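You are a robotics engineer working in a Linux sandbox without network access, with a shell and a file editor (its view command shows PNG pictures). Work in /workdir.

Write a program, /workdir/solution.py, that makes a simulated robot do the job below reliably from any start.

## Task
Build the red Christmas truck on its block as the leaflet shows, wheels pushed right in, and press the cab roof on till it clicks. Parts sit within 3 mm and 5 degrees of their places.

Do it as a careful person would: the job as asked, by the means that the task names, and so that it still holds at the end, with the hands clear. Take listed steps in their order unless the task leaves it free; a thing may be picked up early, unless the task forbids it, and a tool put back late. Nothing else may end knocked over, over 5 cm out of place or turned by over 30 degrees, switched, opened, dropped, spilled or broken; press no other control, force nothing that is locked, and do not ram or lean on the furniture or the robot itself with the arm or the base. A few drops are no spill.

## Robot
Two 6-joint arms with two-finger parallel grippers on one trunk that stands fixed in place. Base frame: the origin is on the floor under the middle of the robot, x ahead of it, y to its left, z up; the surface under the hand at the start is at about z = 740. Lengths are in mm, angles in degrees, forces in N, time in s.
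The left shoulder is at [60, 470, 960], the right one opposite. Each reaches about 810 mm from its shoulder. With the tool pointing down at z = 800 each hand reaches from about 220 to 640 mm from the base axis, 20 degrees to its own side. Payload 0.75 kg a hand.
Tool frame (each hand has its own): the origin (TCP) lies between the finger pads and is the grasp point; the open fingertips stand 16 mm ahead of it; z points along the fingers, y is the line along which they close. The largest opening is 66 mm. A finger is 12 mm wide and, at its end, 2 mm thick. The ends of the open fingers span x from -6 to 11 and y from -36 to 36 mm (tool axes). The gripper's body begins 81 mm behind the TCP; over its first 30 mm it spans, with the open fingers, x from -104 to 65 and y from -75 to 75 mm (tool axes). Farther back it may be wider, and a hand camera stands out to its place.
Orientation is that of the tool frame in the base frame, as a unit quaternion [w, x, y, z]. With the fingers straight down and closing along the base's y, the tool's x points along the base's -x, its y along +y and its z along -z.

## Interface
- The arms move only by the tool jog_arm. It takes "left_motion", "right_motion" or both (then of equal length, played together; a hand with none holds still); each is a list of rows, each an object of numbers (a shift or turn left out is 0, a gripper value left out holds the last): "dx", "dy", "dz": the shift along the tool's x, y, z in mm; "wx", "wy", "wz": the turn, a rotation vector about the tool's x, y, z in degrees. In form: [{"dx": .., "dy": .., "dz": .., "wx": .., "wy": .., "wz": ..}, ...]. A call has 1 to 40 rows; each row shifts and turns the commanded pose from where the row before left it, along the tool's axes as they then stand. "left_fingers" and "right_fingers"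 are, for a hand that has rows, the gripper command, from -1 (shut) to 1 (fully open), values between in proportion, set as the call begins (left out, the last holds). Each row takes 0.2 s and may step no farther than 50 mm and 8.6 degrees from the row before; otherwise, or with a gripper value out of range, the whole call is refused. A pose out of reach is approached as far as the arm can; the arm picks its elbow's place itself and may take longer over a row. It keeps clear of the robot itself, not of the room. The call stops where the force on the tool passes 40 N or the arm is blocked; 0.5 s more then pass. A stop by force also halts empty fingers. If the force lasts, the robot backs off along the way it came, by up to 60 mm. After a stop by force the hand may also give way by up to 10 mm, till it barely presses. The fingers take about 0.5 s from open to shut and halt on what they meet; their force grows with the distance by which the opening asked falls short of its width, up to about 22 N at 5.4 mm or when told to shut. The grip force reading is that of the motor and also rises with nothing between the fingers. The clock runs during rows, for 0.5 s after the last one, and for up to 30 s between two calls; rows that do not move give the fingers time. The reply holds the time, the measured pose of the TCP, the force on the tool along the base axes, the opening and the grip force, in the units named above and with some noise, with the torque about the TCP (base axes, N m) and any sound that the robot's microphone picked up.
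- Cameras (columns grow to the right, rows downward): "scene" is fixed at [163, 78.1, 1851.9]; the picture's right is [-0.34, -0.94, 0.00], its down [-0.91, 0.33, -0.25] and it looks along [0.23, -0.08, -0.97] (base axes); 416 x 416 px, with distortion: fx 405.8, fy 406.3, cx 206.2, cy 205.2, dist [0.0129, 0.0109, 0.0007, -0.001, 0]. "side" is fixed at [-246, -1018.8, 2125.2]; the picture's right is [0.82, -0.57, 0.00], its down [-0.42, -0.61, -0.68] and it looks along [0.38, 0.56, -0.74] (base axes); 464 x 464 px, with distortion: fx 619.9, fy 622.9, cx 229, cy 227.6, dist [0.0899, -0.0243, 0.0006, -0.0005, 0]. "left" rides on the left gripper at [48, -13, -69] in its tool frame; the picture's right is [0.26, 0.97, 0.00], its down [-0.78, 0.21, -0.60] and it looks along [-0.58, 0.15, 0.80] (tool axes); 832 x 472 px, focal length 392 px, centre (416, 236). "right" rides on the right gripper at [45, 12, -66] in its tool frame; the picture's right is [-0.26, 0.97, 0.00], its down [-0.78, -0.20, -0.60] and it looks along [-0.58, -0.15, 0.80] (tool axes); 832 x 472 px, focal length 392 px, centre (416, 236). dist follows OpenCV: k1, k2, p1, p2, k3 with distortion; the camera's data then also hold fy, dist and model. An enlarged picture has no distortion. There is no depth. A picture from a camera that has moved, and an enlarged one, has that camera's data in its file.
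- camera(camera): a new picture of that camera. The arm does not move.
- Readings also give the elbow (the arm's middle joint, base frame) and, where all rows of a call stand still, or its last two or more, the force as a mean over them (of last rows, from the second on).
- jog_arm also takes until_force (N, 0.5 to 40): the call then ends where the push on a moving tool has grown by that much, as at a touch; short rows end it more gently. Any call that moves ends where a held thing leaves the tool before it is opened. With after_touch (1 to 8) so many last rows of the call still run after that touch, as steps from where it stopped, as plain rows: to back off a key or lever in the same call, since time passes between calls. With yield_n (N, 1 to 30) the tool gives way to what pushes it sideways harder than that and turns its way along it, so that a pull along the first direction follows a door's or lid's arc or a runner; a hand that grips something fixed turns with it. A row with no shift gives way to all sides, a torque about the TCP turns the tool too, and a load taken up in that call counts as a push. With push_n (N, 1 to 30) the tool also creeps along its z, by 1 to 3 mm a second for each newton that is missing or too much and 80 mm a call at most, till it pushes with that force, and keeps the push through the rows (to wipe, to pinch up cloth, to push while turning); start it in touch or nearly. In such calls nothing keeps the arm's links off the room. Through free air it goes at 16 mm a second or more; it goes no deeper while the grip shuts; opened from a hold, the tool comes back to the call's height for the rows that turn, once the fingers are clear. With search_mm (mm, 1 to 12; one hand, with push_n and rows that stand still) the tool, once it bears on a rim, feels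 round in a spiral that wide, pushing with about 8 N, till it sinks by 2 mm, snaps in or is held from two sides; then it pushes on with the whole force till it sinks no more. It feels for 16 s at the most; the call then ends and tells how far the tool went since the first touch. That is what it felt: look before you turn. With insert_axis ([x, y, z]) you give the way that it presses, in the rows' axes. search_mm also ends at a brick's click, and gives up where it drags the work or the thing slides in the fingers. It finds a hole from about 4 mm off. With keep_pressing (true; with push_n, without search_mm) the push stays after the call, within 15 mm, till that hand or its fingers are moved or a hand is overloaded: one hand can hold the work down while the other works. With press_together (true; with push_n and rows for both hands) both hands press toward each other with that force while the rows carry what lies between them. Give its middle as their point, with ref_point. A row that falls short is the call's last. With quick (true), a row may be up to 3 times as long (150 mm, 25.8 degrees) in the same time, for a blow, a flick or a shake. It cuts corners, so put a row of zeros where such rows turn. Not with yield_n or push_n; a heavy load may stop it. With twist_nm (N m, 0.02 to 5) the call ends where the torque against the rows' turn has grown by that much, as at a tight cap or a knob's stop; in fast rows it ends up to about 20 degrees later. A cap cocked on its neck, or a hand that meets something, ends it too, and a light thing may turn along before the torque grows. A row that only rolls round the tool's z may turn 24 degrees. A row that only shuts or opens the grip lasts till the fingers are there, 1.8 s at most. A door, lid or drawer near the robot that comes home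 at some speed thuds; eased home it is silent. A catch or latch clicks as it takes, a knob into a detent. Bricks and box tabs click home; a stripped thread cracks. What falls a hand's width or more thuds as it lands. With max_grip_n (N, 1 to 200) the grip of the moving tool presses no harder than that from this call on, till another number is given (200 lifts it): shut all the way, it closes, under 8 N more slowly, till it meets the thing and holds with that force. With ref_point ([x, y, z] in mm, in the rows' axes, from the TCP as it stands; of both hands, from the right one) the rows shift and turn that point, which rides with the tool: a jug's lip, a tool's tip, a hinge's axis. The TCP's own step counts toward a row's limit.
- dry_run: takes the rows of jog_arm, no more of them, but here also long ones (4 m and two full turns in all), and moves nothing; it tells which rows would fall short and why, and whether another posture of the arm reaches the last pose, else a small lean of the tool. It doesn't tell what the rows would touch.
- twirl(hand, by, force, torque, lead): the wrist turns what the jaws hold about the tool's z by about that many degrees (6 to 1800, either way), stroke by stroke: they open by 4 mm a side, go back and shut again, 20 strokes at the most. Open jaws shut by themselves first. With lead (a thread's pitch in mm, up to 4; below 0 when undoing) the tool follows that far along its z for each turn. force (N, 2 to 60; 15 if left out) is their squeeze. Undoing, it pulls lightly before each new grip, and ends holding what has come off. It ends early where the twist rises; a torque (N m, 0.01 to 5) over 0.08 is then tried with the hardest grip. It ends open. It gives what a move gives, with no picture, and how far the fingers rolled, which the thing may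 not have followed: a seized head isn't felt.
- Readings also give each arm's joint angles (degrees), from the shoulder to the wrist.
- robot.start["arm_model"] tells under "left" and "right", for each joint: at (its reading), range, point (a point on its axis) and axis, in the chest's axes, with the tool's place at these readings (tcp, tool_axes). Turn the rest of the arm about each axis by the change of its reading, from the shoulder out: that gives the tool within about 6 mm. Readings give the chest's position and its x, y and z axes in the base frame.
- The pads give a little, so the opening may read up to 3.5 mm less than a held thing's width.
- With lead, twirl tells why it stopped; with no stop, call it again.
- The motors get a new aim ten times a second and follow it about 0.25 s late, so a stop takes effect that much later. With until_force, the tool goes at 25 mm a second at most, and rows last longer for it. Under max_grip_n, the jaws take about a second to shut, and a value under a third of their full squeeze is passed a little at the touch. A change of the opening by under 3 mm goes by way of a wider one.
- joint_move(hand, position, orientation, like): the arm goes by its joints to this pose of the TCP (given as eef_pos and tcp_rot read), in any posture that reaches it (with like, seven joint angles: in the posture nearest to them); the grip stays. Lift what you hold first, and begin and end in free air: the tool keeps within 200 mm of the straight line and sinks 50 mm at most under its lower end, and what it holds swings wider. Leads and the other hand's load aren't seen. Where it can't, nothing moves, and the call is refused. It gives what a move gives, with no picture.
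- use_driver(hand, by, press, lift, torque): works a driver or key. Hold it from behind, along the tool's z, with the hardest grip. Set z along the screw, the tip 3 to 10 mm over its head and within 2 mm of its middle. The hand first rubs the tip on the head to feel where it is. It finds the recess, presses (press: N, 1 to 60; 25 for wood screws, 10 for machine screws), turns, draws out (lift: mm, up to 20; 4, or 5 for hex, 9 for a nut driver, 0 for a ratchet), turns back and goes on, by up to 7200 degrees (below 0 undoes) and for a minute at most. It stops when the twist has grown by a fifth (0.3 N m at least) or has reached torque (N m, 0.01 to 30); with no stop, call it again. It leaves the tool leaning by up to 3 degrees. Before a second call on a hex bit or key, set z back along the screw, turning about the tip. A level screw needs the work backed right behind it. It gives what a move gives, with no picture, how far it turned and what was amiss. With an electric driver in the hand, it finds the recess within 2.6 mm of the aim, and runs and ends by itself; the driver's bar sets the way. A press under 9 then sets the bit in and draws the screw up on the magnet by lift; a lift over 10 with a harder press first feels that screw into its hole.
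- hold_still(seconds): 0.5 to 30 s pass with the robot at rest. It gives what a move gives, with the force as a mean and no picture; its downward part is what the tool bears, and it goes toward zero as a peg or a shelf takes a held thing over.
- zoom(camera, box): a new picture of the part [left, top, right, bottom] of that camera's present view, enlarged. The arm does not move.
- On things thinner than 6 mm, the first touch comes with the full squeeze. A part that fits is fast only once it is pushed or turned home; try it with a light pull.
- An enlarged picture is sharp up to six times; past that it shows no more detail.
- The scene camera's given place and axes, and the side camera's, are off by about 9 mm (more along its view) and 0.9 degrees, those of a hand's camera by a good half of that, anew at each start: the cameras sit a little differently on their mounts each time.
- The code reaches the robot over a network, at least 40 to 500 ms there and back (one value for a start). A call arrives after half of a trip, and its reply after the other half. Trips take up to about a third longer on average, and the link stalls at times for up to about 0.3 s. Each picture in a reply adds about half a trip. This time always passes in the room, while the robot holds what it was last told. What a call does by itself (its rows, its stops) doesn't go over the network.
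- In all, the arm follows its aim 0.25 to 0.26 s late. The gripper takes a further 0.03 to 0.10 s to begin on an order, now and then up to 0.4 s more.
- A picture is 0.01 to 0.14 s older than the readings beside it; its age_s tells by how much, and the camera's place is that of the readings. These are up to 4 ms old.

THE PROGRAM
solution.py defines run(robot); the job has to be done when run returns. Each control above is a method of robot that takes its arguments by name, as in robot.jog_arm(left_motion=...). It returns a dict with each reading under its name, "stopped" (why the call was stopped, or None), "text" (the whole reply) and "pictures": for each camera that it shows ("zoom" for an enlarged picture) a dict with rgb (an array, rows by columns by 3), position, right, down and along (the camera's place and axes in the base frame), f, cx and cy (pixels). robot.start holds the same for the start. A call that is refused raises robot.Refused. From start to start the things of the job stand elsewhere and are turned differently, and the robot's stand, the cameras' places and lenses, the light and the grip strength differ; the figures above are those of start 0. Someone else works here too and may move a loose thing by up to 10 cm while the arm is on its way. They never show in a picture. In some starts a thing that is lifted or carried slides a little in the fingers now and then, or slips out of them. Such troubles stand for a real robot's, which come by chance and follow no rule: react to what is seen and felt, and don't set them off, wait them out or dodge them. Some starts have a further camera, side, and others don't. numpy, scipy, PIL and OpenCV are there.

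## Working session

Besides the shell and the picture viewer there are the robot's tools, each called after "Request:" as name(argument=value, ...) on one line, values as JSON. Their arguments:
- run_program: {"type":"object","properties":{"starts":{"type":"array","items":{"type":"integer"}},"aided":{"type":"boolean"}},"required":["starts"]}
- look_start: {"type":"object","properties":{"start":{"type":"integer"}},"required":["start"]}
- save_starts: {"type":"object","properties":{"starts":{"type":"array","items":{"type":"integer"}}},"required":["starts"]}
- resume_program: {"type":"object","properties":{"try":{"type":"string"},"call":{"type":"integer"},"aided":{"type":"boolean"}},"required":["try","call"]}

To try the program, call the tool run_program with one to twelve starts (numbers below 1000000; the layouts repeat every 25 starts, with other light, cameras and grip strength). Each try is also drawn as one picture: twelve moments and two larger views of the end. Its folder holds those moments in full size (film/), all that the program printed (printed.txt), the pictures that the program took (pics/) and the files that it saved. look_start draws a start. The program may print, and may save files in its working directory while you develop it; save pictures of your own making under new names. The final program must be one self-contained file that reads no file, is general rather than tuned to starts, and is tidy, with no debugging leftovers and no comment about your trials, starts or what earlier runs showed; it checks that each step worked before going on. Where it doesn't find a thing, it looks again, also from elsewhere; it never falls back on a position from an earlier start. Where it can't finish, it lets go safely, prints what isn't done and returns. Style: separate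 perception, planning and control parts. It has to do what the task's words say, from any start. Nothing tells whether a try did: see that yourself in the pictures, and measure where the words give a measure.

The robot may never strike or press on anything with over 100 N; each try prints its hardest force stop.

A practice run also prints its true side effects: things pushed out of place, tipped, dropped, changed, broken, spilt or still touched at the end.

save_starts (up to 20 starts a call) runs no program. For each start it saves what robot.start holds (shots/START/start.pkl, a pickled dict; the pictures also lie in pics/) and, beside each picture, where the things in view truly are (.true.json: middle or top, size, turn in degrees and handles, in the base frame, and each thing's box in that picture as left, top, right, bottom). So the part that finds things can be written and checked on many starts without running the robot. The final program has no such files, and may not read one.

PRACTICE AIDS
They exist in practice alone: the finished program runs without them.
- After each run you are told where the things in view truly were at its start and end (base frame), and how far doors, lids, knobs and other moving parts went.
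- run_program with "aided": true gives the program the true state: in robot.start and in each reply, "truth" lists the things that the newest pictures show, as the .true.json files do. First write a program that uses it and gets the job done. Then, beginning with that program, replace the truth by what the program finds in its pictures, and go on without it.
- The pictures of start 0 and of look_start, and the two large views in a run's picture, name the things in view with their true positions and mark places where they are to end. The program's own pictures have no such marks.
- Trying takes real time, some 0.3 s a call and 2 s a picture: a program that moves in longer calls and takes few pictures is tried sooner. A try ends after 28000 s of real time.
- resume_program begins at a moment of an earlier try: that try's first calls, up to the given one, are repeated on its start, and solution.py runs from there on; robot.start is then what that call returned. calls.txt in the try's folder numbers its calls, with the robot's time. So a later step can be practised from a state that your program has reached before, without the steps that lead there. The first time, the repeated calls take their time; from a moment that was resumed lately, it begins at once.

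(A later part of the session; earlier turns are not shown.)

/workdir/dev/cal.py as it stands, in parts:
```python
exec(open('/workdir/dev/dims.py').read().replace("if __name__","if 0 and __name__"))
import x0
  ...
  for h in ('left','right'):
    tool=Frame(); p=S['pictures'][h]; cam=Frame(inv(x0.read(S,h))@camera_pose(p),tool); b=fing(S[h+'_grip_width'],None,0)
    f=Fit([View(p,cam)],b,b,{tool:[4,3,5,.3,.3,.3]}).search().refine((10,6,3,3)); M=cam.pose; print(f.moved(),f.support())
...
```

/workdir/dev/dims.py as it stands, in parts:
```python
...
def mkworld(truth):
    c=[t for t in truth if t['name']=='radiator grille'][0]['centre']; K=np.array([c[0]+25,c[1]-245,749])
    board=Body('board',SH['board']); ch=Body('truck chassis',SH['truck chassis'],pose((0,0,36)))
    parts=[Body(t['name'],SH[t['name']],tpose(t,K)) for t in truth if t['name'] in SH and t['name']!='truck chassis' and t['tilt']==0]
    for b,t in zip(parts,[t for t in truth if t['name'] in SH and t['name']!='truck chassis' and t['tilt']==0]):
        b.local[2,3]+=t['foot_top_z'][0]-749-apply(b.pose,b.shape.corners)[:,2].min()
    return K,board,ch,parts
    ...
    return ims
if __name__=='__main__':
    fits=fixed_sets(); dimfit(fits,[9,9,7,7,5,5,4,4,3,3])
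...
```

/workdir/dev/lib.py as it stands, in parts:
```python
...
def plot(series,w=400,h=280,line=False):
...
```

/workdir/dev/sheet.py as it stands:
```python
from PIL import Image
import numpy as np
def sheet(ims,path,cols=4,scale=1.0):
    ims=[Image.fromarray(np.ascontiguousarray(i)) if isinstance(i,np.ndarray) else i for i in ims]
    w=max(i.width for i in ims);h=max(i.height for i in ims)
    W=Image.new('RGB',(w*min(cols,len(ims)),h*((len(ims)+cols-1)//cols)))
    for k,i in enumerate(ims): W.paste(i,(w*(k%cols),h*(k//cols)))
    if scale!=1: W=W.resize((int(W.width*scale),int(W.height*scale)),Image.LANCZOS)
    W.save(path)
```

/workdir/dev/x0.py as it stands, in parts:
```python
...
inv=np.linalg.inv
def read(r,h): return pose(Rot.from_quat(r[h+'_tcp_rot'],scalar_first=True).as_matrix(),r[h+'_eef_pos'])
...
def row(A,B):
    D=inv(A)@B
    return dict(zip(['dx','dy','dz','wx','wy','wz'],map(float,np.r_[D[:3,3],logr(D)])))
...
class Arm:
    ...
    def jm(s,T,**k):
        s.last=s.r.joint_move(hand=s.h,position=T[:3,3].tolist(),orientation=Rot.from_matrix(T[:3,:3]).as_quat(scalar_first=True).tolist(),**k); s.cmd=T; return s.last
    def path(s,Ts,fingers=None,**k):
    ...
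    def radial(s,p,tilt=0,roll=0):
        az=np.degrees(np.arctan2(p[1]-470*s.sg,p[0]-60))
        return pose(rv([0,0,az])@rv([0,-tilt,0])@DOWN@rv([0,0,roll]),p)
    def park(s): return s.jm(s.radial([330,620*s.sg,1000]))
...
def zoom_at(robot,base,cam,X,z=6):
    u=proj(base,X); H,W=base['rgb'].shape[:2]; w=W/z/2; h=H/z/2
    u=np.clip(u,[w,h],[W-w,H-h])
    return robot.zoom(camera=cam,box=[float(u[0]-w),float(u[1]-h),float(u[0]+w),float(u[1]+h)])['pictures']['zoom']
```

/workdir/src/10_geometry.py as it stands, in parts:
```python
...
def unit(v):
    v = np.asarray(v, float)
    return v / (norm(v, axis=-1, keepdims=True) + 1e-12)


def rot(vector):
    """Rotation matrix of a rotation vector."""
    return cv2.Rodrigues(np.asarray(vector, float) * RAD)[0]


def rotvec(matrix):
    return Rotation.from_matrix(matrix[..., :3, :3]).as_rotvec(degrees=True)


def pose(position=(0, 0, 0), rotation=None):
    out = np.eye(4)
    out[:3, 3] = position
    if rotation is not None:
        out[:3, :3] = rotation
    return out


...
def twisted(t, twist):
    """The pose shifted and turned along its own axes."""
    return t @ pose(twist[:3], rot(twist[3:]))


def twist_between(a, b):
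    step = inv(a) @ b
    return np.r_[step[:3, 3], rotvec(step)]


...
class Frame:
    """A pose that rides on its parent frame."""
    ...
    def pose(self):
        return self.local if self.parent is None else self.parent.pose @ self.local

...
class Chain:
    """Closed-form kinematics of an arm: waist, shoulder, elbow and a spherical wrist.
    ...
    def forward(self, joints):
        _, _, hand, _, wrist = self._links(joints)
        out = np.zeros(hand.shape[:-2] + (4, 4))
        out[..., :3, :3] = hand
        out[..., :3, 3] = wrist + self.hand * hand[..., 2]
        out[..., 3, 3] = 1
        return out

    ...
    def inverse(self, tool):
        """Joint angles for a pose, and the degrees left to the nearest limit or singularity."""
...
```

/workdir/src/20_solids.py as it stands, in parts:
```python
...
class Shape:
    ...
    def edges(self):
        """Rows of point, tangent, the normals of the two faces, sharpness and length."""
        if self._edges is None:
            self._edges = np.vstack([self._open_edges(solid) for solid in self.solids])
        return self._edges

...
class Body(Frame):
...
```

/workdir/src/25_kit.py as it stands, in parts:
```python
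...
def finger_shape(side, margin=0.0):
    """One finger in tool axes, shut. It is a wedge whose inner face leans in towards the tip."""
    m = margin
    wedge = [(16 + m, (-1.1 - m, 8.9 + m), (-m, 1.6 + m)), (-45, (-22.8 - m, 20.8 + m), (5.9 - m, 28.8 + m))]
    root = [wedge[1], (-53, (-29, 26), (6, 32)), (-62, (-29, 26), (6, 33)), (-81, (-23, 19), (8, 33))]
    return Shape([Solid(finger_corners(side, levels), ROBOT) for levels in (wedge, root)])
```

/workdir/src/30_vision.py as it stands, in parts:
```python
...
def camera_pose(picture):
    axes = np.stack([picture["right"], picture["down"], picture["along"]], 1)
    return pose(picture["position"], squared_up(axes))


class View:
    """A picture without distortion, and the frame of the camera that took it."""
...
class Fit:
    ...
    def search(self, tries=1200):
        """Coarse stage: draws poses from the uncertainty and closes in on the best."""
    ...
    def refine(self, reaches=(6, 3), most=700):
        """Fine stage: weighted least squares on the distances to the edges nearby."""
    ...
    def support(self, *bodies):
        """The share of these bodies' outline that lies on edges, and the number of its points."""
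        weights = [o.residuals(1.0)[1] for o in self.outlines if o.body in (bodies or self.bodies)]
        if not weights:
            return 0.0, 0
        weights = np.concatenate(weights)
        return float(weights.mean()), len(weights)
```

View /tmp/a.png

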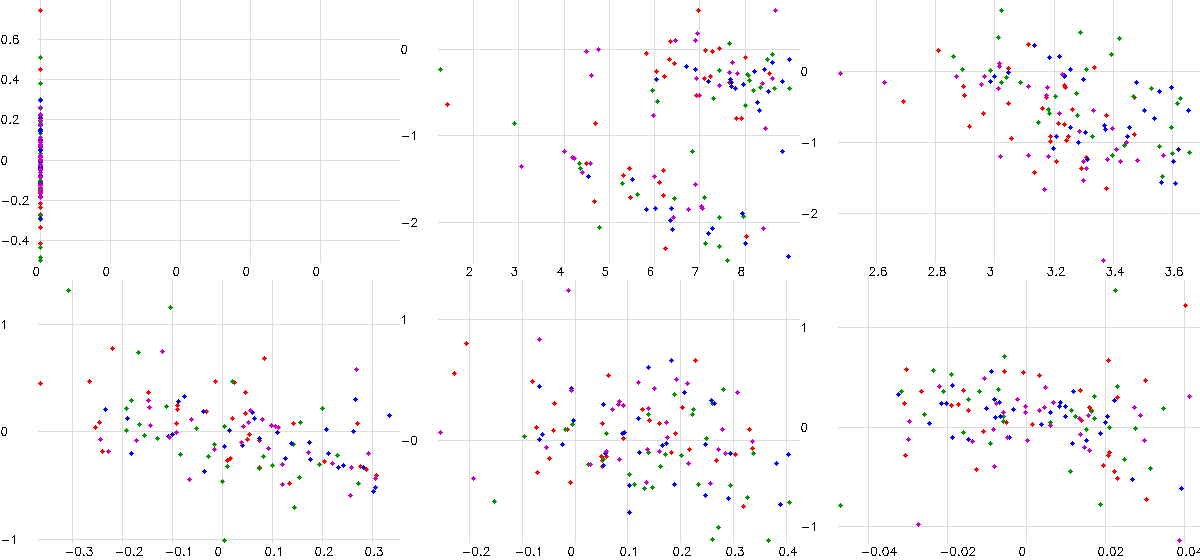

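```bash
cd /workdir && cat > solution.py <<'EOF'
import sys; sys.path.insert(0,'/workdir/dev')
import x0,pickle
exec(open('/workdir/src/10_geometry.py').read())
def run(robot):
    S=robot.start; G=[]
    arms=[x0.Arm(robot,h) for h in ('left','right')]; L=[]
    for a,p,t in zip(arms,([400,150,930],[560,-120,930]),(10,35)):
        a.ch=Chain(S['arm_model'][a.h],pose([0,0,960])); a.jm(a.radial(p,t,30)); a.q0=a.ch.inverse(a.cmd)[0]
    def go(tag,dqs,**k):
        for a in arms:
            rows=[]
            for d in dqs:
                T=a.ch.forward(a.q0+d); w=x0.row(a.cmd,T); rows.append({n:round(v,6) for n,v in w.items()}); a.cmd=T
            k[a.h+'_motion']=rows
        r=robot.jog_arm(**k); L.append((tag,np.zeros(6)+dqs[-1],r))
    e=np.eye(6)
    try:
        d=np.zeros(6)
        for k in range(6): go('zero',[d])
        for k in range(8): d=d+e[0]*.001; go('tiny',[d])
        for k in range(16): d=d+e[0]*.03; go('t03',[d])
        for k in range(8): d=d+e[0]*.1; go('t1z',[d]*4)
        for k in range(8): go('ramp',[d+e[0]*.05*i for i in range(1,9)]); d=d+e[0]*.4
        for k in range(6): d=d+e[0]*1; go('big',[d]*4)
        arms[1].park(); a=arms[0]; sc=robot.camera(camera='scene')['pictures']['scene']
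        c=np.array([520,200,1000.]); up=unit(sc['position']-c); z=np.array([460,-270,0.]); z=unit(z-up*(z@up))
        for y in (up,np.cross(z,-up),-up):
            T=pose(c+100*z,np.stack([np.cross(y,z),y,z],1)); r=a.jm(T)
            G.append((r,[x0.zoom_at(robot,sc,'scene',c,3),x0.zoom_at(robot,sc,'scene',c+20*z,4.5)]))
    finally:
        pickle.dump((S,[a.q0 for a in arms],L,G),open('d.pkl','wb'))
EOF
cat > /tmp/t7.py <<'EOF'
exec(open('/workdir/dev/lib.py').read())
import x0
S,Q0,L,G=pickle.load(open(f'runs/009_start10/d.pkl','rb'))
for tag,d,r in L:
  out=[]
  for h,q0 in zip(('left','right'),Q0):
    ch=Chain(S['arm_model'][h],pose([0,0,960]))
    T=x0.read(r,h); Tc=ch.forward(q0+d); out+=[q0+d-ch.inverse(T)[0],(Tc[:3,3]-T[:3,3])@rot((0,0,q0[0]))]
  print(tag,*out[2:],out[1])
sheet([cv2.resize((255*(ps[0]['rgb']/255)**.55).astype('uint8'),None,fx=1.5,fy=1.5) for r,ps in G],'/tmp/a.png',3)
EOF
```

```text
(no output)
```

Request:
run_program(starts=[10])

```text
start 10: the program ran to its end; ended at 89 s after 65 calls; force stops 0; side effects: none; picture: runs/009_start10/film.png
truly, at the start (base frame, mm): truck wheel middle [340.0, 74.0, 771.0], turned 180.0 degrees; truck wheel middle [471.0, 67.0, 771.0], turned -104.0 degrees; bed side middle [606.0, 53.0, 766.0], turned 168.0 degrees; stake rail middle [609.0, 111.0, 771.0], turned -174.0 degrees; little fir tree middle [662.0, 248.0, 790.0], turned 150.0 degrees; truck wheel middle [340.0, -174.0, 771.0], turned 0.0 degrees; truck wheel middle [420.0, -174.0, 771.0], turned 0.0 degrees; bed side middle [536.0, -164.0, 766.0], turned -27.0 degrees; stake rail middle [372.0, -371.0, 762.0], turned -177.0 degrees; little fir tree middle [636.0, -197.0, 799.0], turned -81.0 degrees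; truck hood middle [361.0, 236.0, 768.0], turned 139.0 degrees; truck cab middle [448.0, -271.0, 789.0], turned 88.0 degrees; radiator grille middle [450.0, 195.0, 773.0], turned 0.0 degrees; tailgate middle [520.0, 210.0, 773.0], turned 0.0 degrees; cab roof middle [320.0, -271.0, 756.0], turned -12.0 degrees; truck chassis middle [472.0, -50.0, 781.0], turned 0.0 degrees
truly, at the end (base frame, mm): truck wheel middle [340.0, 74.0, 771.0], turned 180.0 degrees; truck wheel middle [471.0, 67.0, 771.0], turned -104.0 degrees; bed side middle [606.0, 53.0, 766.0], turned 168.0 degrees; stake rail middle [609.0, 111.0, 771.0], turned -174.0 degrees; little fir tree middle [662.0, 248.0, 790.0], turned 150.0 degrees; truck wheel middle [340.0, -174.0, 771.0], turned 0.0 degrees; truck wheel middle [420.0, -174.0, 771.0], turned 0.0 degrees; bed side middle [536.0, -164.0, 766.0], turned -27.0 degrees; stake rail middle [372.0, -371.0, 762.0], turned -177.0 degrees; little fir tree middle [636.0, -197.0, 799.0], turned -81.0 degrees; truck hood middle [361.0, 236.0, 768.0], turned 139.0 degrees; truck cab middle [448.0, -271.0, 789.0], turned 88.0 degrees; radiator grille middle [450.0, 195.0, 773.0], turned 0.0 degrees; tailgate middle [520.0, 210.0, 773.0], turned 0.0 degrees; cab roof middle [320.0, -271.0, 756.0], turned -12.0 degrees; truck chassis middle [472.0, -50.0, 781.0], turned 0.0 degrees
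```

```bash
cd /workdir && rm /tmp/a.png; python /tmp/t7.py
```

```text
zero [ 0.   -0.43  0.04  0.08 -0.41 -0.24] [1.25 0.22 5.1 ] [1.44 0.95 3.1 ]
zero [ 0.01 -0.48  0.08  0.04 -0.49 -0.33] [1.34 0.16 5.5 ] [1.58 0.94 3.3 ]
zero [ 0.01 -0.46  0.01  0.03 -0.44 -0.32] [1.47 0.19 5.7 ] [1.58 0.8  3.6 ]
zero [ 0.01 -0.46 -0.07  0.03 -0.36 -0.32] [1.61 0.21 6.1 ] [1.72 0.8  3.8 ]
zero [-0.   -0.49 -0.12  0.05 -0.28 -0.34] [1.64 0.07 6.6 ] [1.79 0.72 4.  ]
zero [-0.01 -0.56  0.02  0.11 -0.53 -0.4 ] [1.78 0.1  6.9 ] [1.79 0.72 4.1 ]
tiny [-0.01 -0.56 -0.07  0.11 -0.45 -0.4 ] [1.92 0.13 7.3 ] [1.79 0.73 4.1 ]
tiny [ 0.01 -0.55 -0.13  0.04 -0.4  -0.22] [2.06 0.17 7.5 ] [1.93 0.74 4.2 ]
tiny [ 0.   -0.55 -0.19  0.05 -0.34 -0.23] [2.14 0.12 7.8 ] [1.93 0.74 4.3 ]
tiny [ 0.03 -0.52 -0.3   0.03 -0.26 -0.19] [2.39 0.32 8.1 ] [1.93 0.75 4.5 ]
tiny [-0.01 -0.59 -0.18  0.16 -0.46 -0.43] [2.47 0.27 8.4 ] [2.   0.69 4.6 ]
tiny [-0.01 -0.6  -0.2   0.16 -0.43 -0.43] [2.47 0.29 8.6 ] [2.14 0.69 4.9 ]
tiny [-0.01 -0.62 -0.13  0.17 -0.48 -0.43] [2.33 0.27 8.4 ] [2.14 0.7  5.  ]
tiny [-0.01 -0.63 -0.15  0.17 -0.45 -0.43] [2.33 0.28 8.6 ] [2.21 0.63 5.1 ]
t03 [ 0.02 -0.64 -0.17  0.17 -0.42 -0.43] [2.33 0.6  8.8 ] [2.21 0.88 5.2 ]
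t03 [ 0.07 -0.64 -0.25  0.1  -0.34 -0.26] [2.47 0.95 9.2 ] [2.21 1.12 5.3 ]
t03 [ 0.1  -0.65 -0.26  0.1  -0.33 -0.26] [2.47 1.27 9.3 ] [2.21 1.37 5.4 ]
t03 [ 0.12 -0.64 -0.29  0.1  -0.3  -0.27] [2.55 1.53 9.4 ] [2.34 1.18 5.5 ]
t03 [ 0.05 -0.68 -0.19  0.29 -0.42 -0.36] [2.46 1.18 9.4 ] [2.34 1.43 5.6 ]
t03 [ 0.08 -0.7  -0.21  0.29 -0.39 -0.36] [2.45 1.5  9.6 ] [2.4 1.6 5.7]
t03 [ 0.01 -0.69 -0.25  0.39 -0.34 -0.52] [2.54 0.9  9.8 ] [2.46 1.49 5.8 ]
t03 [ 0.04 -0.7  -0.26  0.39 -0.33 -0.52] [2.54 1.22 9.9 ] [2.32 1.74 5.8 ]
t03 [ 0.06 -0.69 -0.3   0.39 -0.3  -0.54] [ 2.62  1.49 10.  ] [2.15 1.14 5.7 ]
t03 [-0.02 -0.71 -0.3   0.49 -0.28 -0.7 ] [ 2.57  0.86 10.2 ] [2.22 1.31 5.8 ]
t03 [ 0.   -0.7  -0.34  0.5  -0.25 -0.71] [ 2.65  1.13 10.3 ] [2.22 1.55 5.9 ]
t03 [-0.1  -0.73 -0.32  0.62 -0.24 -0.92] [ 2.57  0.28 10.5 ] [2.19 0.81 6.3 ]
t03 [-0.08 -0.68 -0.45  0.26  0.08 -0.35] [ 2.21 -0.25 10.2 ] [2.19 1.05 6.3 ]
t03 [-0.03 -0.72 -0.37  0.21 -0.08 -0.43] [ 2.35  0.09 10.4 ] [2.18 1.3  6.4 ]
t03 [-0.01 -0.72 -0.42  0.21 -0.04 -0.44] [ 2.43  0.36 10.6 ] [2.18 1.54 6.5 ]
t03 [ 0.03 -0.71 -0.45  0.15 -0.01 -0.28] [ 2.51  0.62 10.7 ] [2.36 0.86 6.4 ]
t1z [ 0.   -0.76 -0.39  0.22 -0.12 -0.56] [ 2.56  0.55 11.  ] [2.35 1.54 6.5 ]
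t1z [-0.03 -0.77 -0.43  0.34 -0.07 -0.76] [ 2.6   0.47 11.3 ] [2.18 1.65 6.6 ]
t1z [ 0.06 -0.81 -0.29  0.1  -0.53 -0.4 ] [ 3.35  0.88 11.7 ] [2.28 1.47 6.5 ]
t1z [ 0.15 -0.81 -0.3  -0.19 -0.56 -0.11] [ 3.46  1.25 11.8 ] [2.24 1.15 6.7 ]
t1z [ 0.13 -0.88 -0.16 -0.13 -0.63 -0.15] [ 3.08  1.1  11.7 ] [2.13 1.33 6.8 ]
t1z [ 0.15 -0.85 -0.15 -0.12 -0.67 -0.12] [ 3.13  1.39 11.4 ] [2.1  1.44 6.8 ]
t1z [ 0.19 -0.89 -0.16 -0.27 -0.54  0.03] [ 2.78  1.46 11.6 ] [1.99 1.48 6.7 ]
t1z [ 0.19 -0.9  -0.16 -0.18 -0.52 -0.12] [ 2.76  1.67 11.7 ] [1.87 1.38 6.8 ]
ramp [-0.07 -0.83 -0.35  0.64 -0.2  -0.79] [ 2.64  0.68 11.6 ] [2.11 1.23 6.7 ]
ramp [-0.1  -0.85 -0.33  0.47 -0.17 -0.76] [ 2.5   0.06 11.7 ] [2.17 0.95 6.9 ]
ramp [-0.03 -0.94 -0.23  0.35 -0.18 -0.65] [ 2.14  0.55 12.  ] [0.94 0.56 7.  ]
ramp [-0.14 -0.87 -0.58  0.57  0.15 -1.06] [ 2.74 -0.15 13.  ] [1.12 0.69 7.2 ]
ramp [-0.34 -0.91 -0.6   1.18  0.15 -1.31] [ 2.89 -0.93 13.5 ] [1.18 0.19 7.2 ]
ramp [-0.45 -0.87 -0.67  1.59  0.17 -1.95] [ 3.14 -1.18 13.5 ] [ 1.3  -0.24  7.5 ]
ramp [-0.51 -0.88 -0.79  1.5   0.44 -1.88] [ 2.96 -2.01 13.9 ] [ 1.38 -1.1   7.5 ]
ramp [-0.46 -0.93 -0.68  1.55  0.29 -1.9 ] [ 2.92 -1.37 14.  ] [ 1.13 -0.47  7.2 ]
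big [-0.72 -0.95 -0.67  1.87  0.33 -2.39] [ 3.01 -3.43 14.  ] [ 0.43 -1.12  7.1 ]
big [-0.73 -0.91 -0.78  1.9   0.4  -2.35] [ 3.32 -3.36 14.2 ] [ 0.53 -1.61  7.3 ]
big [-0.67 -0.92 -0.71  1.76  0.3  -2.11] [ 3.32 -2.97 14.1 ] [ 0.51 -1.12  7.3 ]
big [-0.5  -0.96 -0.65  1.28  0.29 -1.93] [ 3.06 -2.18 14.1 ] [ 0.63 -0.52  7.3 ]
big [-0.62 -0.92 -0.76  1.42  0.39 -2.05] [ 3.41 -3.08 14.2 ] [ 0.71 -1.49  7.5 ]
big [-0.63 -0.95 -0.52  1.5   0.   -1.77] [ 3.53 -2.87 13.7 ] [0.45 0.06 7.6 ]
```

```bash
cd /workdir && cat > /tmp/t11.py <<'EOF'
exec(open('/workdir/dev/lib.py').read())
import x0
S,Q0,L,G=pickle.load(open(f'runs/009_start10/d.pkl','rb'))
for tag,d,r in L[12:]:
  for h,q0 in list(zip(('left','right'),Q0))[1:]:
    ch=Chain(S['arm_model'][h],pose([0,0,960]))
    T=x0.read(r,h); Tc=ch.forward(q0+d); R=rot((0,0,q0[0]+d[0]))
    print(tag,round(q0[0]+d[0],2),np.array(r[h+'_joint angles'])[[0,1,3,4,5,6]],rotvec(Tc@inv(T))@R,(Tc[:3,3]-T[:3,3])@R,np.array(r[h+'_contact_force'])@R,r['chest position'])
EOF
python /tmp/t11.py; sed -n '20,24p;42,44p' runs/009_start10/calls.txt | cut -c1-400
```

```text
tiny 35.0 [35.  32.6 75.6 -0.1 38.  30.3] [-0.09 -1.23  0.3 ] [2.33 0.27 8.4 ] [-1.02 -0.75  2.  ] [0.3, -0.1, 959.8]
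tiny 35.0 [35.  32.6 75.6 -0.1 38.  30.3] [-0.09 -1.23  0.3 ] [2.33 0.28 8.6 ] [-1.28 -0.08  1.6 ] [0.3, -0.1, 959.8]
t03 35.03 [35.  32.6 75.6 -0.1 38.  30.3] [-0.09 -1.23  0.33] [2.34 0.6  8.8 ] [-1.3   0.06  1.8 ] [0.3, -0.1, 959.8]
t03 35.06 [35.  32.6 75.6 -0.2 38.  30.3] [-0.05 -1.23  0.25] [2.47 0.94 9.2 ] [-3.06 -0.18  1.7 ] [0.3, -0.1, 959.8]
t03 35.09 [35.  32.6 75.6 -0.2 38.  30.3] [-0.05 -1.23  0.28] [2.48 1.26 9.3 ] [-2.58 -1.24  2.3 ] [0.3, -0.1, 959.8]
t03 35.12 [35.  32.6 75.6 -0.2 38.  30.3] [-0.05 -1.23  0.31] [2.56 1.52 9.4 ] [-2.67 -0.32  1.8 ] [0.3, -0.1, 959.8]
t03 35.15 [35.1 32.7 75.6 -0.3 38.  30.4] [ 0.07 -1.29  0.26] [2.46 1.18 9.4 ] [-1.46 -0.68  2.  ] [0.3, -0.1, 959.8]
t03 35.18 [35.1 32.7 75.6 -0.3 38.  30.4] [ 0.07 -1.29  0.29] [2.46 1.49 9.6 ] [-0.73 -0.34  2.5 ] [0.3, -0.1, 959.8]
t03 35.21 [35.2 32.7 75.6 -0.4 38.  30.5] [ 0.07 -1.29  0.32] [2.55 0.9  9.8 ] [-1.85 -0.53  0.8 ] [0.3, -0.1, 959.8]
t03 35.24 [35.2 32.7 75.6 -0.4 38.  30.5] [ 0.07 -1.29  0.35] [2.55 1.21 9.9 ] [-2.91 -1.    1.7 ] [0.3, -0.1, 959.8]
t03 35.27 [35.2 32.7 75.6 -0.4 38.  30.5] [ 0.07 -1.29  0.38] [ 2.63  1.47 10.  ] [-1.87 -0.39  2.3 ] [0.3, -0.1, 959.8]
t03 35.3 [35.3 32.7 75.6 -0.5 38.  30.7] [ 0.07 -1.29  0.41] [ 2.58  0.85 10.2 ] [-1.23 -0.35  2.1 ] [0.3, -0.1, 959.8]
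t03 35.33 [35.3 32.7 75.6 -0.5 38.  30.7] [ 0.07 -1.29  0.44] [ 2.66  1.11 10.3 ] [-1.23 -0.35  1.4 ] [0.3, -0.1, 959.8]
t03 35.36 [35.5 32.7 75.6 -0.6 38.  30.8] [ 0.07 -1.29  0.47] [ 2.57  0.27 10.5 ] [-1.53 -1.12  0.3 ] [0.3, -0.1, 959.8]
t03 35.39 [35.5 32.7 75.7 -0.1 37.8 30.2] [ 0.05 -1.05  0.13] [ 2.21 -0.27 10.2 ] [4.65 0.5  1.9 ] [0.3, -0.1, 959.8]
t03 35.42 [35.5 32.7 75.7 -0.1 37.8 30.2] [-0.05 -1.17  0.26] [ 2.35  0.08 10.4 ] [-1.52 -0.76  0.3 ] [0.3, -0.1, 959.8]
t03 35.45 [35.5 32.7 75.7 -0.1 37.8 30.2] [-0.05 -1.17  0.29] [ 2.43  0.34 10.6 ] [-1.16  0.95 -0.1 ] [0.3, -0.1, 959.8]
t03 35.48 [35.5 32.7 75.7 -0.1 37.8 30.3] [-0.01 -1.18  0.21] [ 2.51  0.6  10.7 ] [ 1.4  -0.63  0.1 ] [0.3, -0.1, 959.8]
t1z 35.58 [35.6 32.8 75.7 -0.2 37.8 30.5] [-0.11 -1.27  0.4 ] [ 2.56  0.52 11.  ] [ 1.72 -0.86  0.5 ] [0.3, -0.1, 959.8]
t1z 35.68 [35.7 32.8 75.7 -0.3 37.9 30.7] [-0.11 -1.27  0.5 ] [ 2.61  0.44 11.3 ] [-3.44  0.01 -1.  ] [0.3, -0.1, 959.8]
t1z 35.78 [35.7 32.8 75.7  0.  38.1 30.3] [-0.13 -1.64  0.36] [ 3.36  0.84 11.7 ] [-7.55  0.64 -0.4 ] [0.3, -0.1, 959.8]
t1z 35.88 [35.8 32.8 75.6  0.  38.2 30.3] [-0.25 -1.67  0.3 ] [ 3.48  1.2  11.8 ] [-9.77 -0.71 -0.9 ] [0.3, -0.1, 959.8]
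t1z 35.98 [35.9 32.8 75.6  0.  38.3 30.3] [-0.21 -1.67  0.29] [ 3.1   1.05 11.7 ] [-7.9   0.18 -0.4 ] [0.3, -0.1, 959.8]
t1z 36.08 [35.9 32.8 75.6  0.3 38.3 29.8] [-0.18 -1.68  0.28] [ 3.15  1.33 11.4 ] [-4.07  0.36  1.5 ] [0.3, -0.1, 959.8]
t1z 36.18 [36.  32.8 75.6  0.3 38.2 29.9] [-0.24 -1.58  0.24] [ 2.81  1.41 11.6 ] [ 1.22 -0.03  1.6 ] [0.3, -0.1, 959.8]
t1z 36.28 [36.1 32.8 75.6  0.3 38.2 29.9] [-0.24 -1.58  0.34] [ 2.8   1.61 11.7 ] [ 1.14 -0.47  1.4 ] [0.3, -0.1, 959.8]
ramp 36.68 [36.7 32.8 75.6 -0.4 38.  30.6] [ 0.17 -1.38  0.39] [ 2.66  0.61 11.6 ] [ 1.3 -0.6  1.6] [0.3, -0.1, 959.8]
ramp 37.08 [37.1 32.9 75.6 -0.4 37.9 30.6] [ 0.02 -1.35  0.38] [ 2.5  -0.03 11.7 ] [ 1.48 -0.87  1.4 ] [0.3, -0.1, 959.8]
ramp 37.48 [37.5 32.9 75.7 -0.4 37.8 30.6] [-0.03 -1.36  0.4 ] [ 2.16  0.46 12.  ] [ 0.96 -0.23  1.1 ] [0.3, -0.1, 959.8]
ramp 37.88 [38.  32.9 75.9 -0.4 37.6 30.9] [-0.06 -1.3   0.55] [ 2.73 -0.29 13.  ] [ 8.92 -0.1   1.1 ] [0.3, -0.1, 959.8]
ramp 38.28 [38.6 32.9 75.9 -1.  37.5 31.2] [ 0.39 -1.35  0.38] [ 2.84 -1.09 13.5 ] [ 2.28 -0.02  0.1 ] [0.3, -0.1, 959.8]
ramp 38.68 [39.1 32.9 76.  -1.5 37.5 31.9] [ 0.42 -1.35  0.67] [ 3.06 -1.38 13.5 ] [ 2.25 -0.39  1.7 ] [0.3, -0.1, 959.8]
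ramp 39.08 [39.6 32.9 76.  -1.6 37.4 32. ] [ 0.37 -1.2   0.57] [ 2.81 -2.21 13.9 ] [-0.49 -0.12  0.2 ] [0.3, -0.1, 959.8]
ramp 39.48 [39.9 32.9 76.  -1.5 37.4 31.9] [ 0.41 -1.3   0.62] [ 2.8 -1.6 14. ] [ 2.04 -0.51  1.5 ] [0.3, -0.1, 959.8]
big 40.48 [41.2 32.9 76.1 -1.8 37.4 32.2] [ 0.43 -1.26  0.66] [ 2.67 -3.7  14.  ] [ 7.1  -0.15  2.1 ] [0.3, -0.1, 959.8]
big 41.48 [42.2 32.9 76.1 -1.8 37.4 32.2] [ 0.49 -1.26  0.61] [ 2.92 -3.71 14.2 ] [3.67 0.23 0.9 ] [0.3, -0.1, 959.8]
big 42.48 [43.1 32.9 76.1 -1.7 37.4 32. ] [ 0.49 -1.31  0.52] [ 2.91 -3.38 14.1 ] [-0.34 -0.23  0.5 ] [0.3, -0.1, 959.8]
big 43.48 [44.  32.9 76.1 -1.3 37.4 31.8] [ 0.14 -1.3   0.69] [ 2.71 -2.61 14.1 ] [-2.53 -0.63  0.9 ] [0.3, -0.1, 959.8]
big 44.48 [45.1 32.9 76.  -1.5 37.4 32.1] [ 0.2  -1.26  0.62] [ 2.86 -3.6  14.2 ] [-0.71 -0.01  0.6 ] [0.3, -0.1, 959.8]
big 45.48 [46.  32.9 75.9 -1.3 37.6 31.5] [ 0.43 -1.46  0.37] [ 2.94 -3.47 13.7 ] [ 1.69 -0.44  1.4 ] [0.3, -0.1, 959.8]
20 22.3 s jog_arm
21 23.3 s jog_arm
22 24.3 s jog_arm
23 25.3 s jog_arm
24 26.3 s jog_arm
42 52.2 s jog_arm
43 54.6 s jog_arm
44 57.0 s jog_arm
```

View /tmp/a.png

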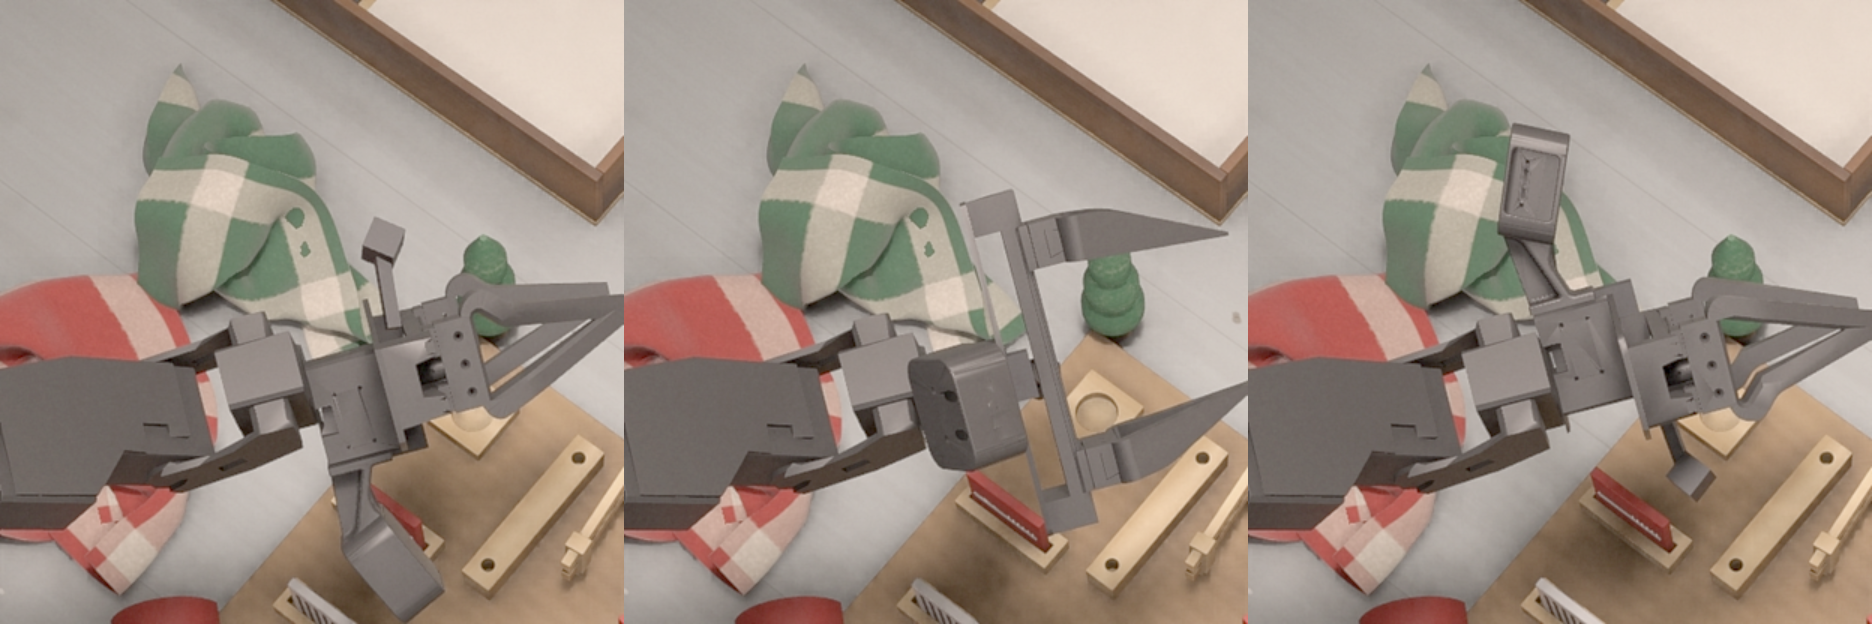

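```bash
cd /workdir && cat > /tmp/t12.py <<'EOF'
exec(open('/workdir/dev/lib.py').read())
import x0
S,Q0,L,G=pickle.load(open(f'runs/009_start10/d.pkl','rb'))
e=np.eye(6); ims=[]
for h,q0 in list(zip(('left','right'),Q0)):
  ch=Chain(S['arm_model'][h],pose([0,0,960]))
  for pr,rr in ((6,6),(1,6),(1,2),(1,1)):
    prev=np.zeros(6); C=ch.forward(q0); E=[]
    for tag,d,r in L:
        n=8 if tag=='ramp' else 1
        for i in range(n):
            t=twist_between(ch.forward(q0+prev+(d-prev)*i/n),ch.forward(q0+prev+(d-prev)*(i+1)/n))
            C=twisted(C,np.r_[t[:3].round(pr),t[3:].round(rr)])
        prev=d; T=x0.read(r,h); R=rot((0,0,q0[0]+d[0])); E.append(np.r_[(C[:3,3]-T[:3,3])@R,rotvec(C@inv(T))@R])
    E=np.array(E); x=np.arange(len(E)); ims.append(plot([(x,E[:,k]) for k in (0,1,3,4,5)],330,line=True))
sheet(ims,'/tmp/a.png',4)
EOF
rm /tmp/a.png; python /tmp/t12.py
```

```text
(no output)
```

View /tmp/a.png

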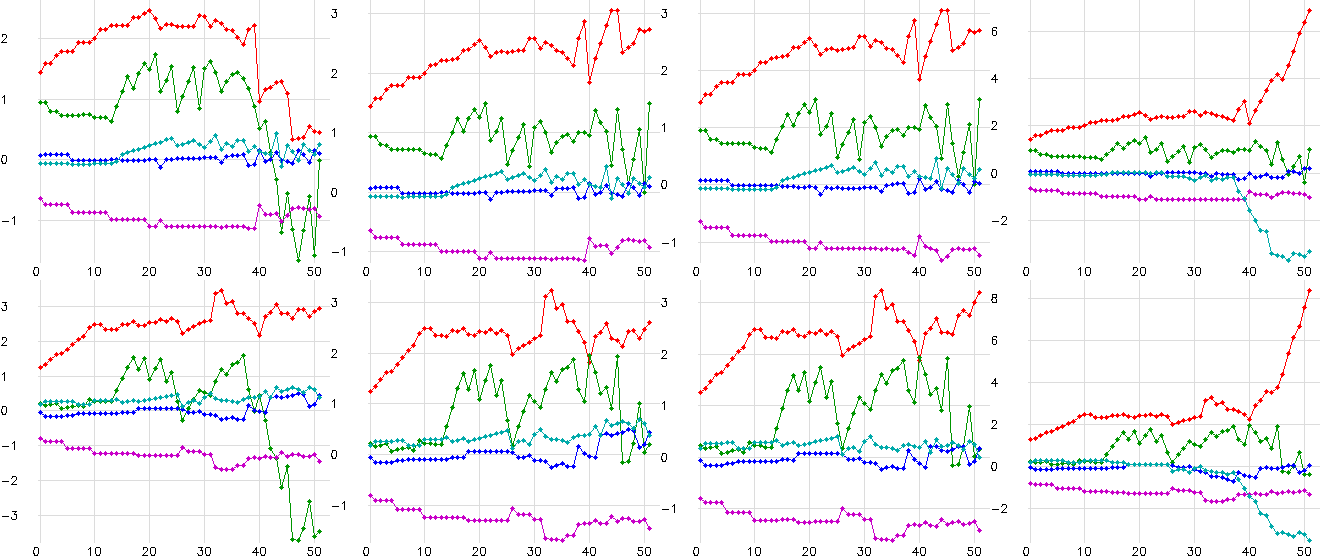

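```bash
cd /workdir
cat > solution.py <<'EOF'
import sys; sys.path.insert(0,'/workdir/dev')
import x0,pickle
exec(open('/workdir/src/10_geometry.py').read())
def run(robot):
    S=robot.start; L=[]
    x0.Arm(robot,'left').park(); a=x0.Arm(robot,'right')
    T0=a.radial([470,-70,850],25,0); a.jm(T0); t=T0[:3,1]
    def go(tag,Ts):
        rows=[]
        for T in Ts:
            w=twist_between(a.cmd,T); w=np.r_[w[:3].round(1),w[3:].round(2)]; a.cmd=twisted(a.cmd,w)
            rows.append(dict(zip(['dx','dy','dz','wx','wy','wz'],map(float,w))))
        r=robot.jog_arm(right_motion=rows); L.append((tag,a.cmd,r,robot.camera(camera='right')['pictures']['right']))
    try:
        go('0',[pose((0,0,z))@T0 for z in (-14,-14,11,11,-8,-8,4,0)])
        for k in range(16): go('y',[twisted(a.cmd,np.array([0,.3,0,0,0,0]))])
        for k in range(12): go('r',[twisted(a.cmd,np.array([0,0,0,0,0,.06]))])
        T=a.cmd
        for k in range(1,13): go('ex',[twisted(T,np.array([0,.3*k,0,0,0,w])) for w in (3,0,0)])
        T=a.cmd
        for k in range(1,13): go('ey',[twisted(T,np.array([0,.3*k-w,0,0,0,0])) for w in (5,0,0)])
    finally:
        pickle.dump((S,L),open('d.pkl','wb'))
EOF
cat > /tmp/t7.py <<'EOF'
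exec(open('/workdir/dev/dims.py').read().replace("if __name__","if 0 and __name__"))
import x0
S,L=pickle.load(open(f'runs/010_start10/d.pkl','rb')); h='right'
FS={(sg,m):finger_shape(sg,m) for sg in (1,-1) for m in (0,.6)}
for sg in (1,-1): FS[sg,0]._edges=FS[sg,0].edges[FS[sg,0].edges[:,2]>-35]
def fing(w,tool,m): return [Body('finger',FS[sg,m],pose((0,sg*w/2,0)),tool) for sg in (1,-1)]
K,board,ch,parts=mkworld(S['truth'])
tool=Frame(); p=S['pictures'][h]; M0=inv(x0.read(S,h))@camera_pose(p); cam=Frame(M0,tool); b=fing(S[h+'_grip_width'],None,0)
f=Fit([View(p,cam)],b,b,{tool:[4,3,5,.3,.3,.3]}).search().refine((10,6,3,3)); M=cam.pose
tool=Frame(inv(pose(K))@x0.read(L[0][2],h)); R=[]
for k,(tag,Tc,r,p) in enumerate(L):
    v=View(p,Frame(M,tool)); sc=[table,board,ch]+parts+fing(r[h+'_grip_width'],tool,.6)
    if k==0: Fit([v],[board,ch]+parts,sc,{tool:[6,6,6,2.5,2.5,2.5]}).search(3000); Fit([v],[board,ch]+parts,sc,{tool:[3,3,3,1,1,1]}).search().refine()
    f=Fit([v],[board,ch],sc,{tool:[3,3,3,1,1,1]}).refine((10,6,3))
    R.append((Tc,x0.read(r,h),camera_pose(p)@inv(M0),tool.pose.copy()))
E=np.array([[twist_between(a,b) for a,b in zip(R[0],r)] for r in R]); x=np.arange(len(E))
print(f.support())
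sheet([plot([(x,E[:,j,k]-E[:,0,k]) for j in (1,2,3)],440,line=True) for k in range(6)],'/tmp/a.png',3)
EOF
```

```text
(no output)
```

Request:
run_program(starts=[10], aided=true)

```text
start 10: the program ran to its end; ended at 93 s after 108 calls; force stops 0; side effects: none; picture: runs/010_start10/film.png
truly, at the start (base frame, mm): truck wheel middle [340.0, 74.0, 771.0], turned 180.0 degrees; truck wheel middle [471.0, 67.0, 771.0], turned -104.0 degrees; bed side middle [606.0, 53.0, 766.0], turned 168.0 degrees; stake rail middle [609.0, 111.0, 771.0], turned -174.0 degrees; little fir tree middle [662.0, 248.0, 790.0], turned 150.0 degrees; truck wheel middle [340.0, -174.0, 771.0], turned 0.0 degrees; truck wheel middle [420.0, -174.0, 771.0], turned 0.0 degrees; bed side middle [536.0, -164.0, 766.0], turned -27.0 degrees; stake rail middle [372.0, -371.0, 762.0], turned -177.0 degrees; little fir tree middle [636.0, -197.0, 799.0], turned -81.0 degrees; truck hood middle [361.0, 236.0, 768.0], turned 139.0 degrees; truck cab middle [448.0, -271.0, 789.0], turned 88.0 degrees; radiator grille middle [450.0, 195.0, 773.0], turned 0.0 degrees; tailgate middle [520.0, 210.0, 773.0], turned 0.0 degrees; cab roof middle [320.0, -271.0, 756.0], turned -12.0 degrees; truck chassis middle [472.0, -50.0, 781.0], turned 0.0 degrees
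truly, at the end (base frame, mm): truck wheel middle [340.0, 74.0, 771.0], turned 180.0 degrees; truck wheel middle [471.0, 67.0, 771.0], turned -104.0 degrees; bed side middle [606.0, 53.0, 766.0], turned 168.0 degrees; stake rail middle [609.0, 111.0, 771.0], turned -174.0 degrees; little fir tree middle [662.0, 248.0, 790.0], turned 150.0 degrees; truck wheel middle [340.0, -174.0, 771.0], turned 0.0 degrees; truck wheel middle [420.0, -174.0, 771.0], turned 0.0 degrees; bed side middle [536.0, -164.0, 766.0], turned -27.0 degrees; stake rail middle [372.0, -371.0, 762.0], turned -177.0 degrees; little fir tree middle [636.0, -197.0, 799.0], turned -81.0 degrees; truck hood middle [361.0, 236.0, 768.0], turned 139.0 degrees; truck cab middle [448.0, -271.0, 789.0], turned 88.0 degrees; radiator grille middle [450.0, 195.0, 773.0], turned 0.0 degrees; tailgate middle [520.0, 210.0, 773.0], turned 0.0 degrees; cab roof middle [320.0, -271.0, 756.0], turned -12.0 degrees; truck chassis middle [472.0, -50.0, 781.0], turned 0.0 degrees
```

```bash
cd /workdir && rm /tmp/a.png; python /tmp/t7.py
```

```text
(0.7687088378700137, 517)
```

View /tmp/a.png

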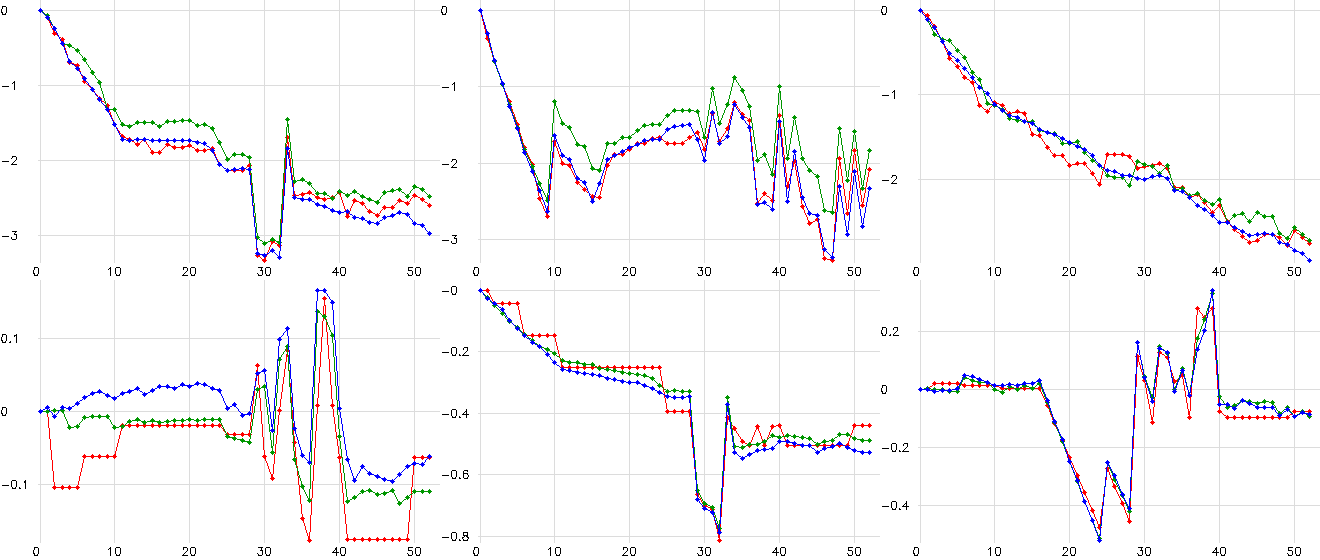

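```bash
cd /workdir && cat > solution.py <<'EOF'
import sys; sys.path.insert(0,'/workdir/dev')
import x0,pickle
exec(open('/workdir/src/10_geometry.py').read())
def run(robot):
    S=robot.start; L=[]
    arms=[x0.Arm(robot,h) for h in ('left','right')]
    for a,p,t in zip(arms,([400,190,930],[560,-160,930]),(0,35)):
        a.T0=a.radial(p,t,0); a.jm(a.T0)
    def go(tag,ys,**k):
        for a in arms:
            rows=[]
            for y in ys:
                T=twisted(a.T0,np.array([0,y,0,0,0,0]) if np.ndim(y)==0 else np.array(y))
                w=twist_between(a.cmd,T); w=np.r_[w[:3].round(1),w[3:].round(2)]; a.cmd=twisted(a.cmd,w)
                rows.append(dict(zip(['dx','dy','dz','wx','wy','wz'],map(float,w))))
            k[a.h+'_motion']=rows
        r=robot.jog_arm(**k); L.append((tag,[a.cmd for a in arms],r))
        if r['stopped']: print(tag,r['stopped'])
    try:
        go('0',[[0,0,z,0,0,0] for z in (14,14,-11,-11,8,8,-4,0)]); y=0
        for k in range(30): y+=.3; go('s+',[y])
        for k in range(20): y-=.3; go('s-',[y])
        for k in range(6): go('wait',[y]*4)
        for e in (3,6,15):
            for k in range(8): go(f'e{e}',[y-e,y-e,y,y])
        for k in range(8): go('slow',[y-6,y-6]+list(np.linspace(y-6,y,13)))
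        for k in range(8): go('dith',[y+v for v in (-4,4,-3,3,-2,2,-1,1,0)])
        for s in (1,2):
            for k in range(10): y+=s; go(f's{s}',[y])
        for k in range(10): y-=.5; go('uf',[y],until_force=30)
    finally:
        pickle.dump((S,L),open('d.pkl','wb'))
EOF
cat > /tmp/t7.py <<'EOF'
exec(open('/workdir/dev/lib.py').read())
import x0
S,L=pickle.load(open(f'runs/011_start10/d.pkl','rb')); ims=[]
for i,h in enumerate(('left','right')):
    E=np.array([twist_between(c[i],x0.read(r,h)) for t,c,r in L]); x=np.arange(len(E))
    ims+=[plot([(x,E[:,1]),(x,E[:,0]-E[:,0].mean()),(x,3*E[:,3]-3),(x,3*E[:,5]-3)],1400,400,line=True)]
print([(k,t) for k,(t,c,r) in enumerate(L) if t!=L[k-1][0]])
sheet(ims,'/tmp/a.png',1)
EOF
```

```text
(no output)
```

Request:
run_program(starts=[10])

```text
start 10: the program ran to its end; ended at 187 s after 129 calls; force stops 0; side effects: none; picture: runs/011_start10/film.png
truly, at the start (base frame, mm): truck wheel middle [340.0, 74.0, 771.0], turned 180.0 degrees; truck wheel middle [471.0, 67.0, 771.0], turned -104.0 degrees; bed side middle [606.0, 53.0, 766.0], turned 168.0 degrees; stake rail middle [609.0, 111.0, 771.0], turned -174.0 degrees; little fir tree middle [662.0, 248.0, 790.0], turned 150.0 degrees; truck wheel middle [340.0, -174.0, 771.0], turned 0.0 degrees; truck wheel middle [420.0, -174.0, 771.0], turned 0.0 degrees; bed side middle [536.0, -164.0, 766.0], turned -27.0 degrees; stake rail middle [372.0, -371.0, 762.0], turned -177.0 degrees; little fir tree middle [636.0, -197.0, 799.0], turned -81.0 degrees; truck hood middle [361.0, 236.0, 768.0], turned 139.0 degrees; truck cab middle [448.0, -271.0, 789.0], turned 88.0 degrees; radiator grille middle [450.0, 195.0, 773.0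], turned 0.0 degrees; tailgate middle [520.0, 210.0, 773.0], turned 0.0 degrees; cab roof middle [320.0, -271.0, 756.0], turned -12.0 degrees; truck chassis middle [472.0, -50.0, 781.0], turned 0.0 degrees
truly, at the end (base frame, mm): truck wheel middle [340.0, 74.0, 771.0], turned 180.0 degrees; truck wheel middle [471.0, 67.0, 771.0], turned -104.0 degrees; bed side middle [606.0, 53.0, 766.0], turned 168.0 degrees; stake rail middle [609.0, 111.0, 771.0], turned -174.0 degrees; little fir tree middle [662.0, 248.0, 790.0], turned 150.0 degrees; truck wheel middle [340.0, -174.0, 771.0], turned 0.0 degrees; truck wheel middle [420.0, -174.0, 771.0], turned 0.0 degrees; bed side middle [536.0, -164.0, 766.0], turned -27.0 degrees; stake rail middle [372.0, -371.0, 762.0], turned -177.0 degrees; little fir tree middle [636.0, -197.0, 799.0], turned -81.0 degrees; truck hood middle [361.0, 236.0, 768.0], turned 139.0 degrees; truck cab middle [448.0, -271.0, 789.0], turned 88.0 degrees; radiator grille middle [450.0, 195.0, 773.0], turned 0.0 degrees; tailgate middle [520.0, 210.0, 773.0], turned 0.0 degrees; cab roof middle [320.0, -271.0, 756.0], turned -12.0 degrees; truck chassis middle [472.0, -50.0, 781.0], turned 0.0 degrees
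```

```bash
cd /workdir && rm /tmp/a.png; python /tmp/t7.py
```

```text
[(0, '0'), (1, 's+'), (31, 's-'), (51, 'wait'), (57, 'e3'), (65, 'e6'), (73, 'e15'), (81, 'slow'), (89, 'dith'), (97, 's1'), (107, 's2'), (117, 'uf')]
```

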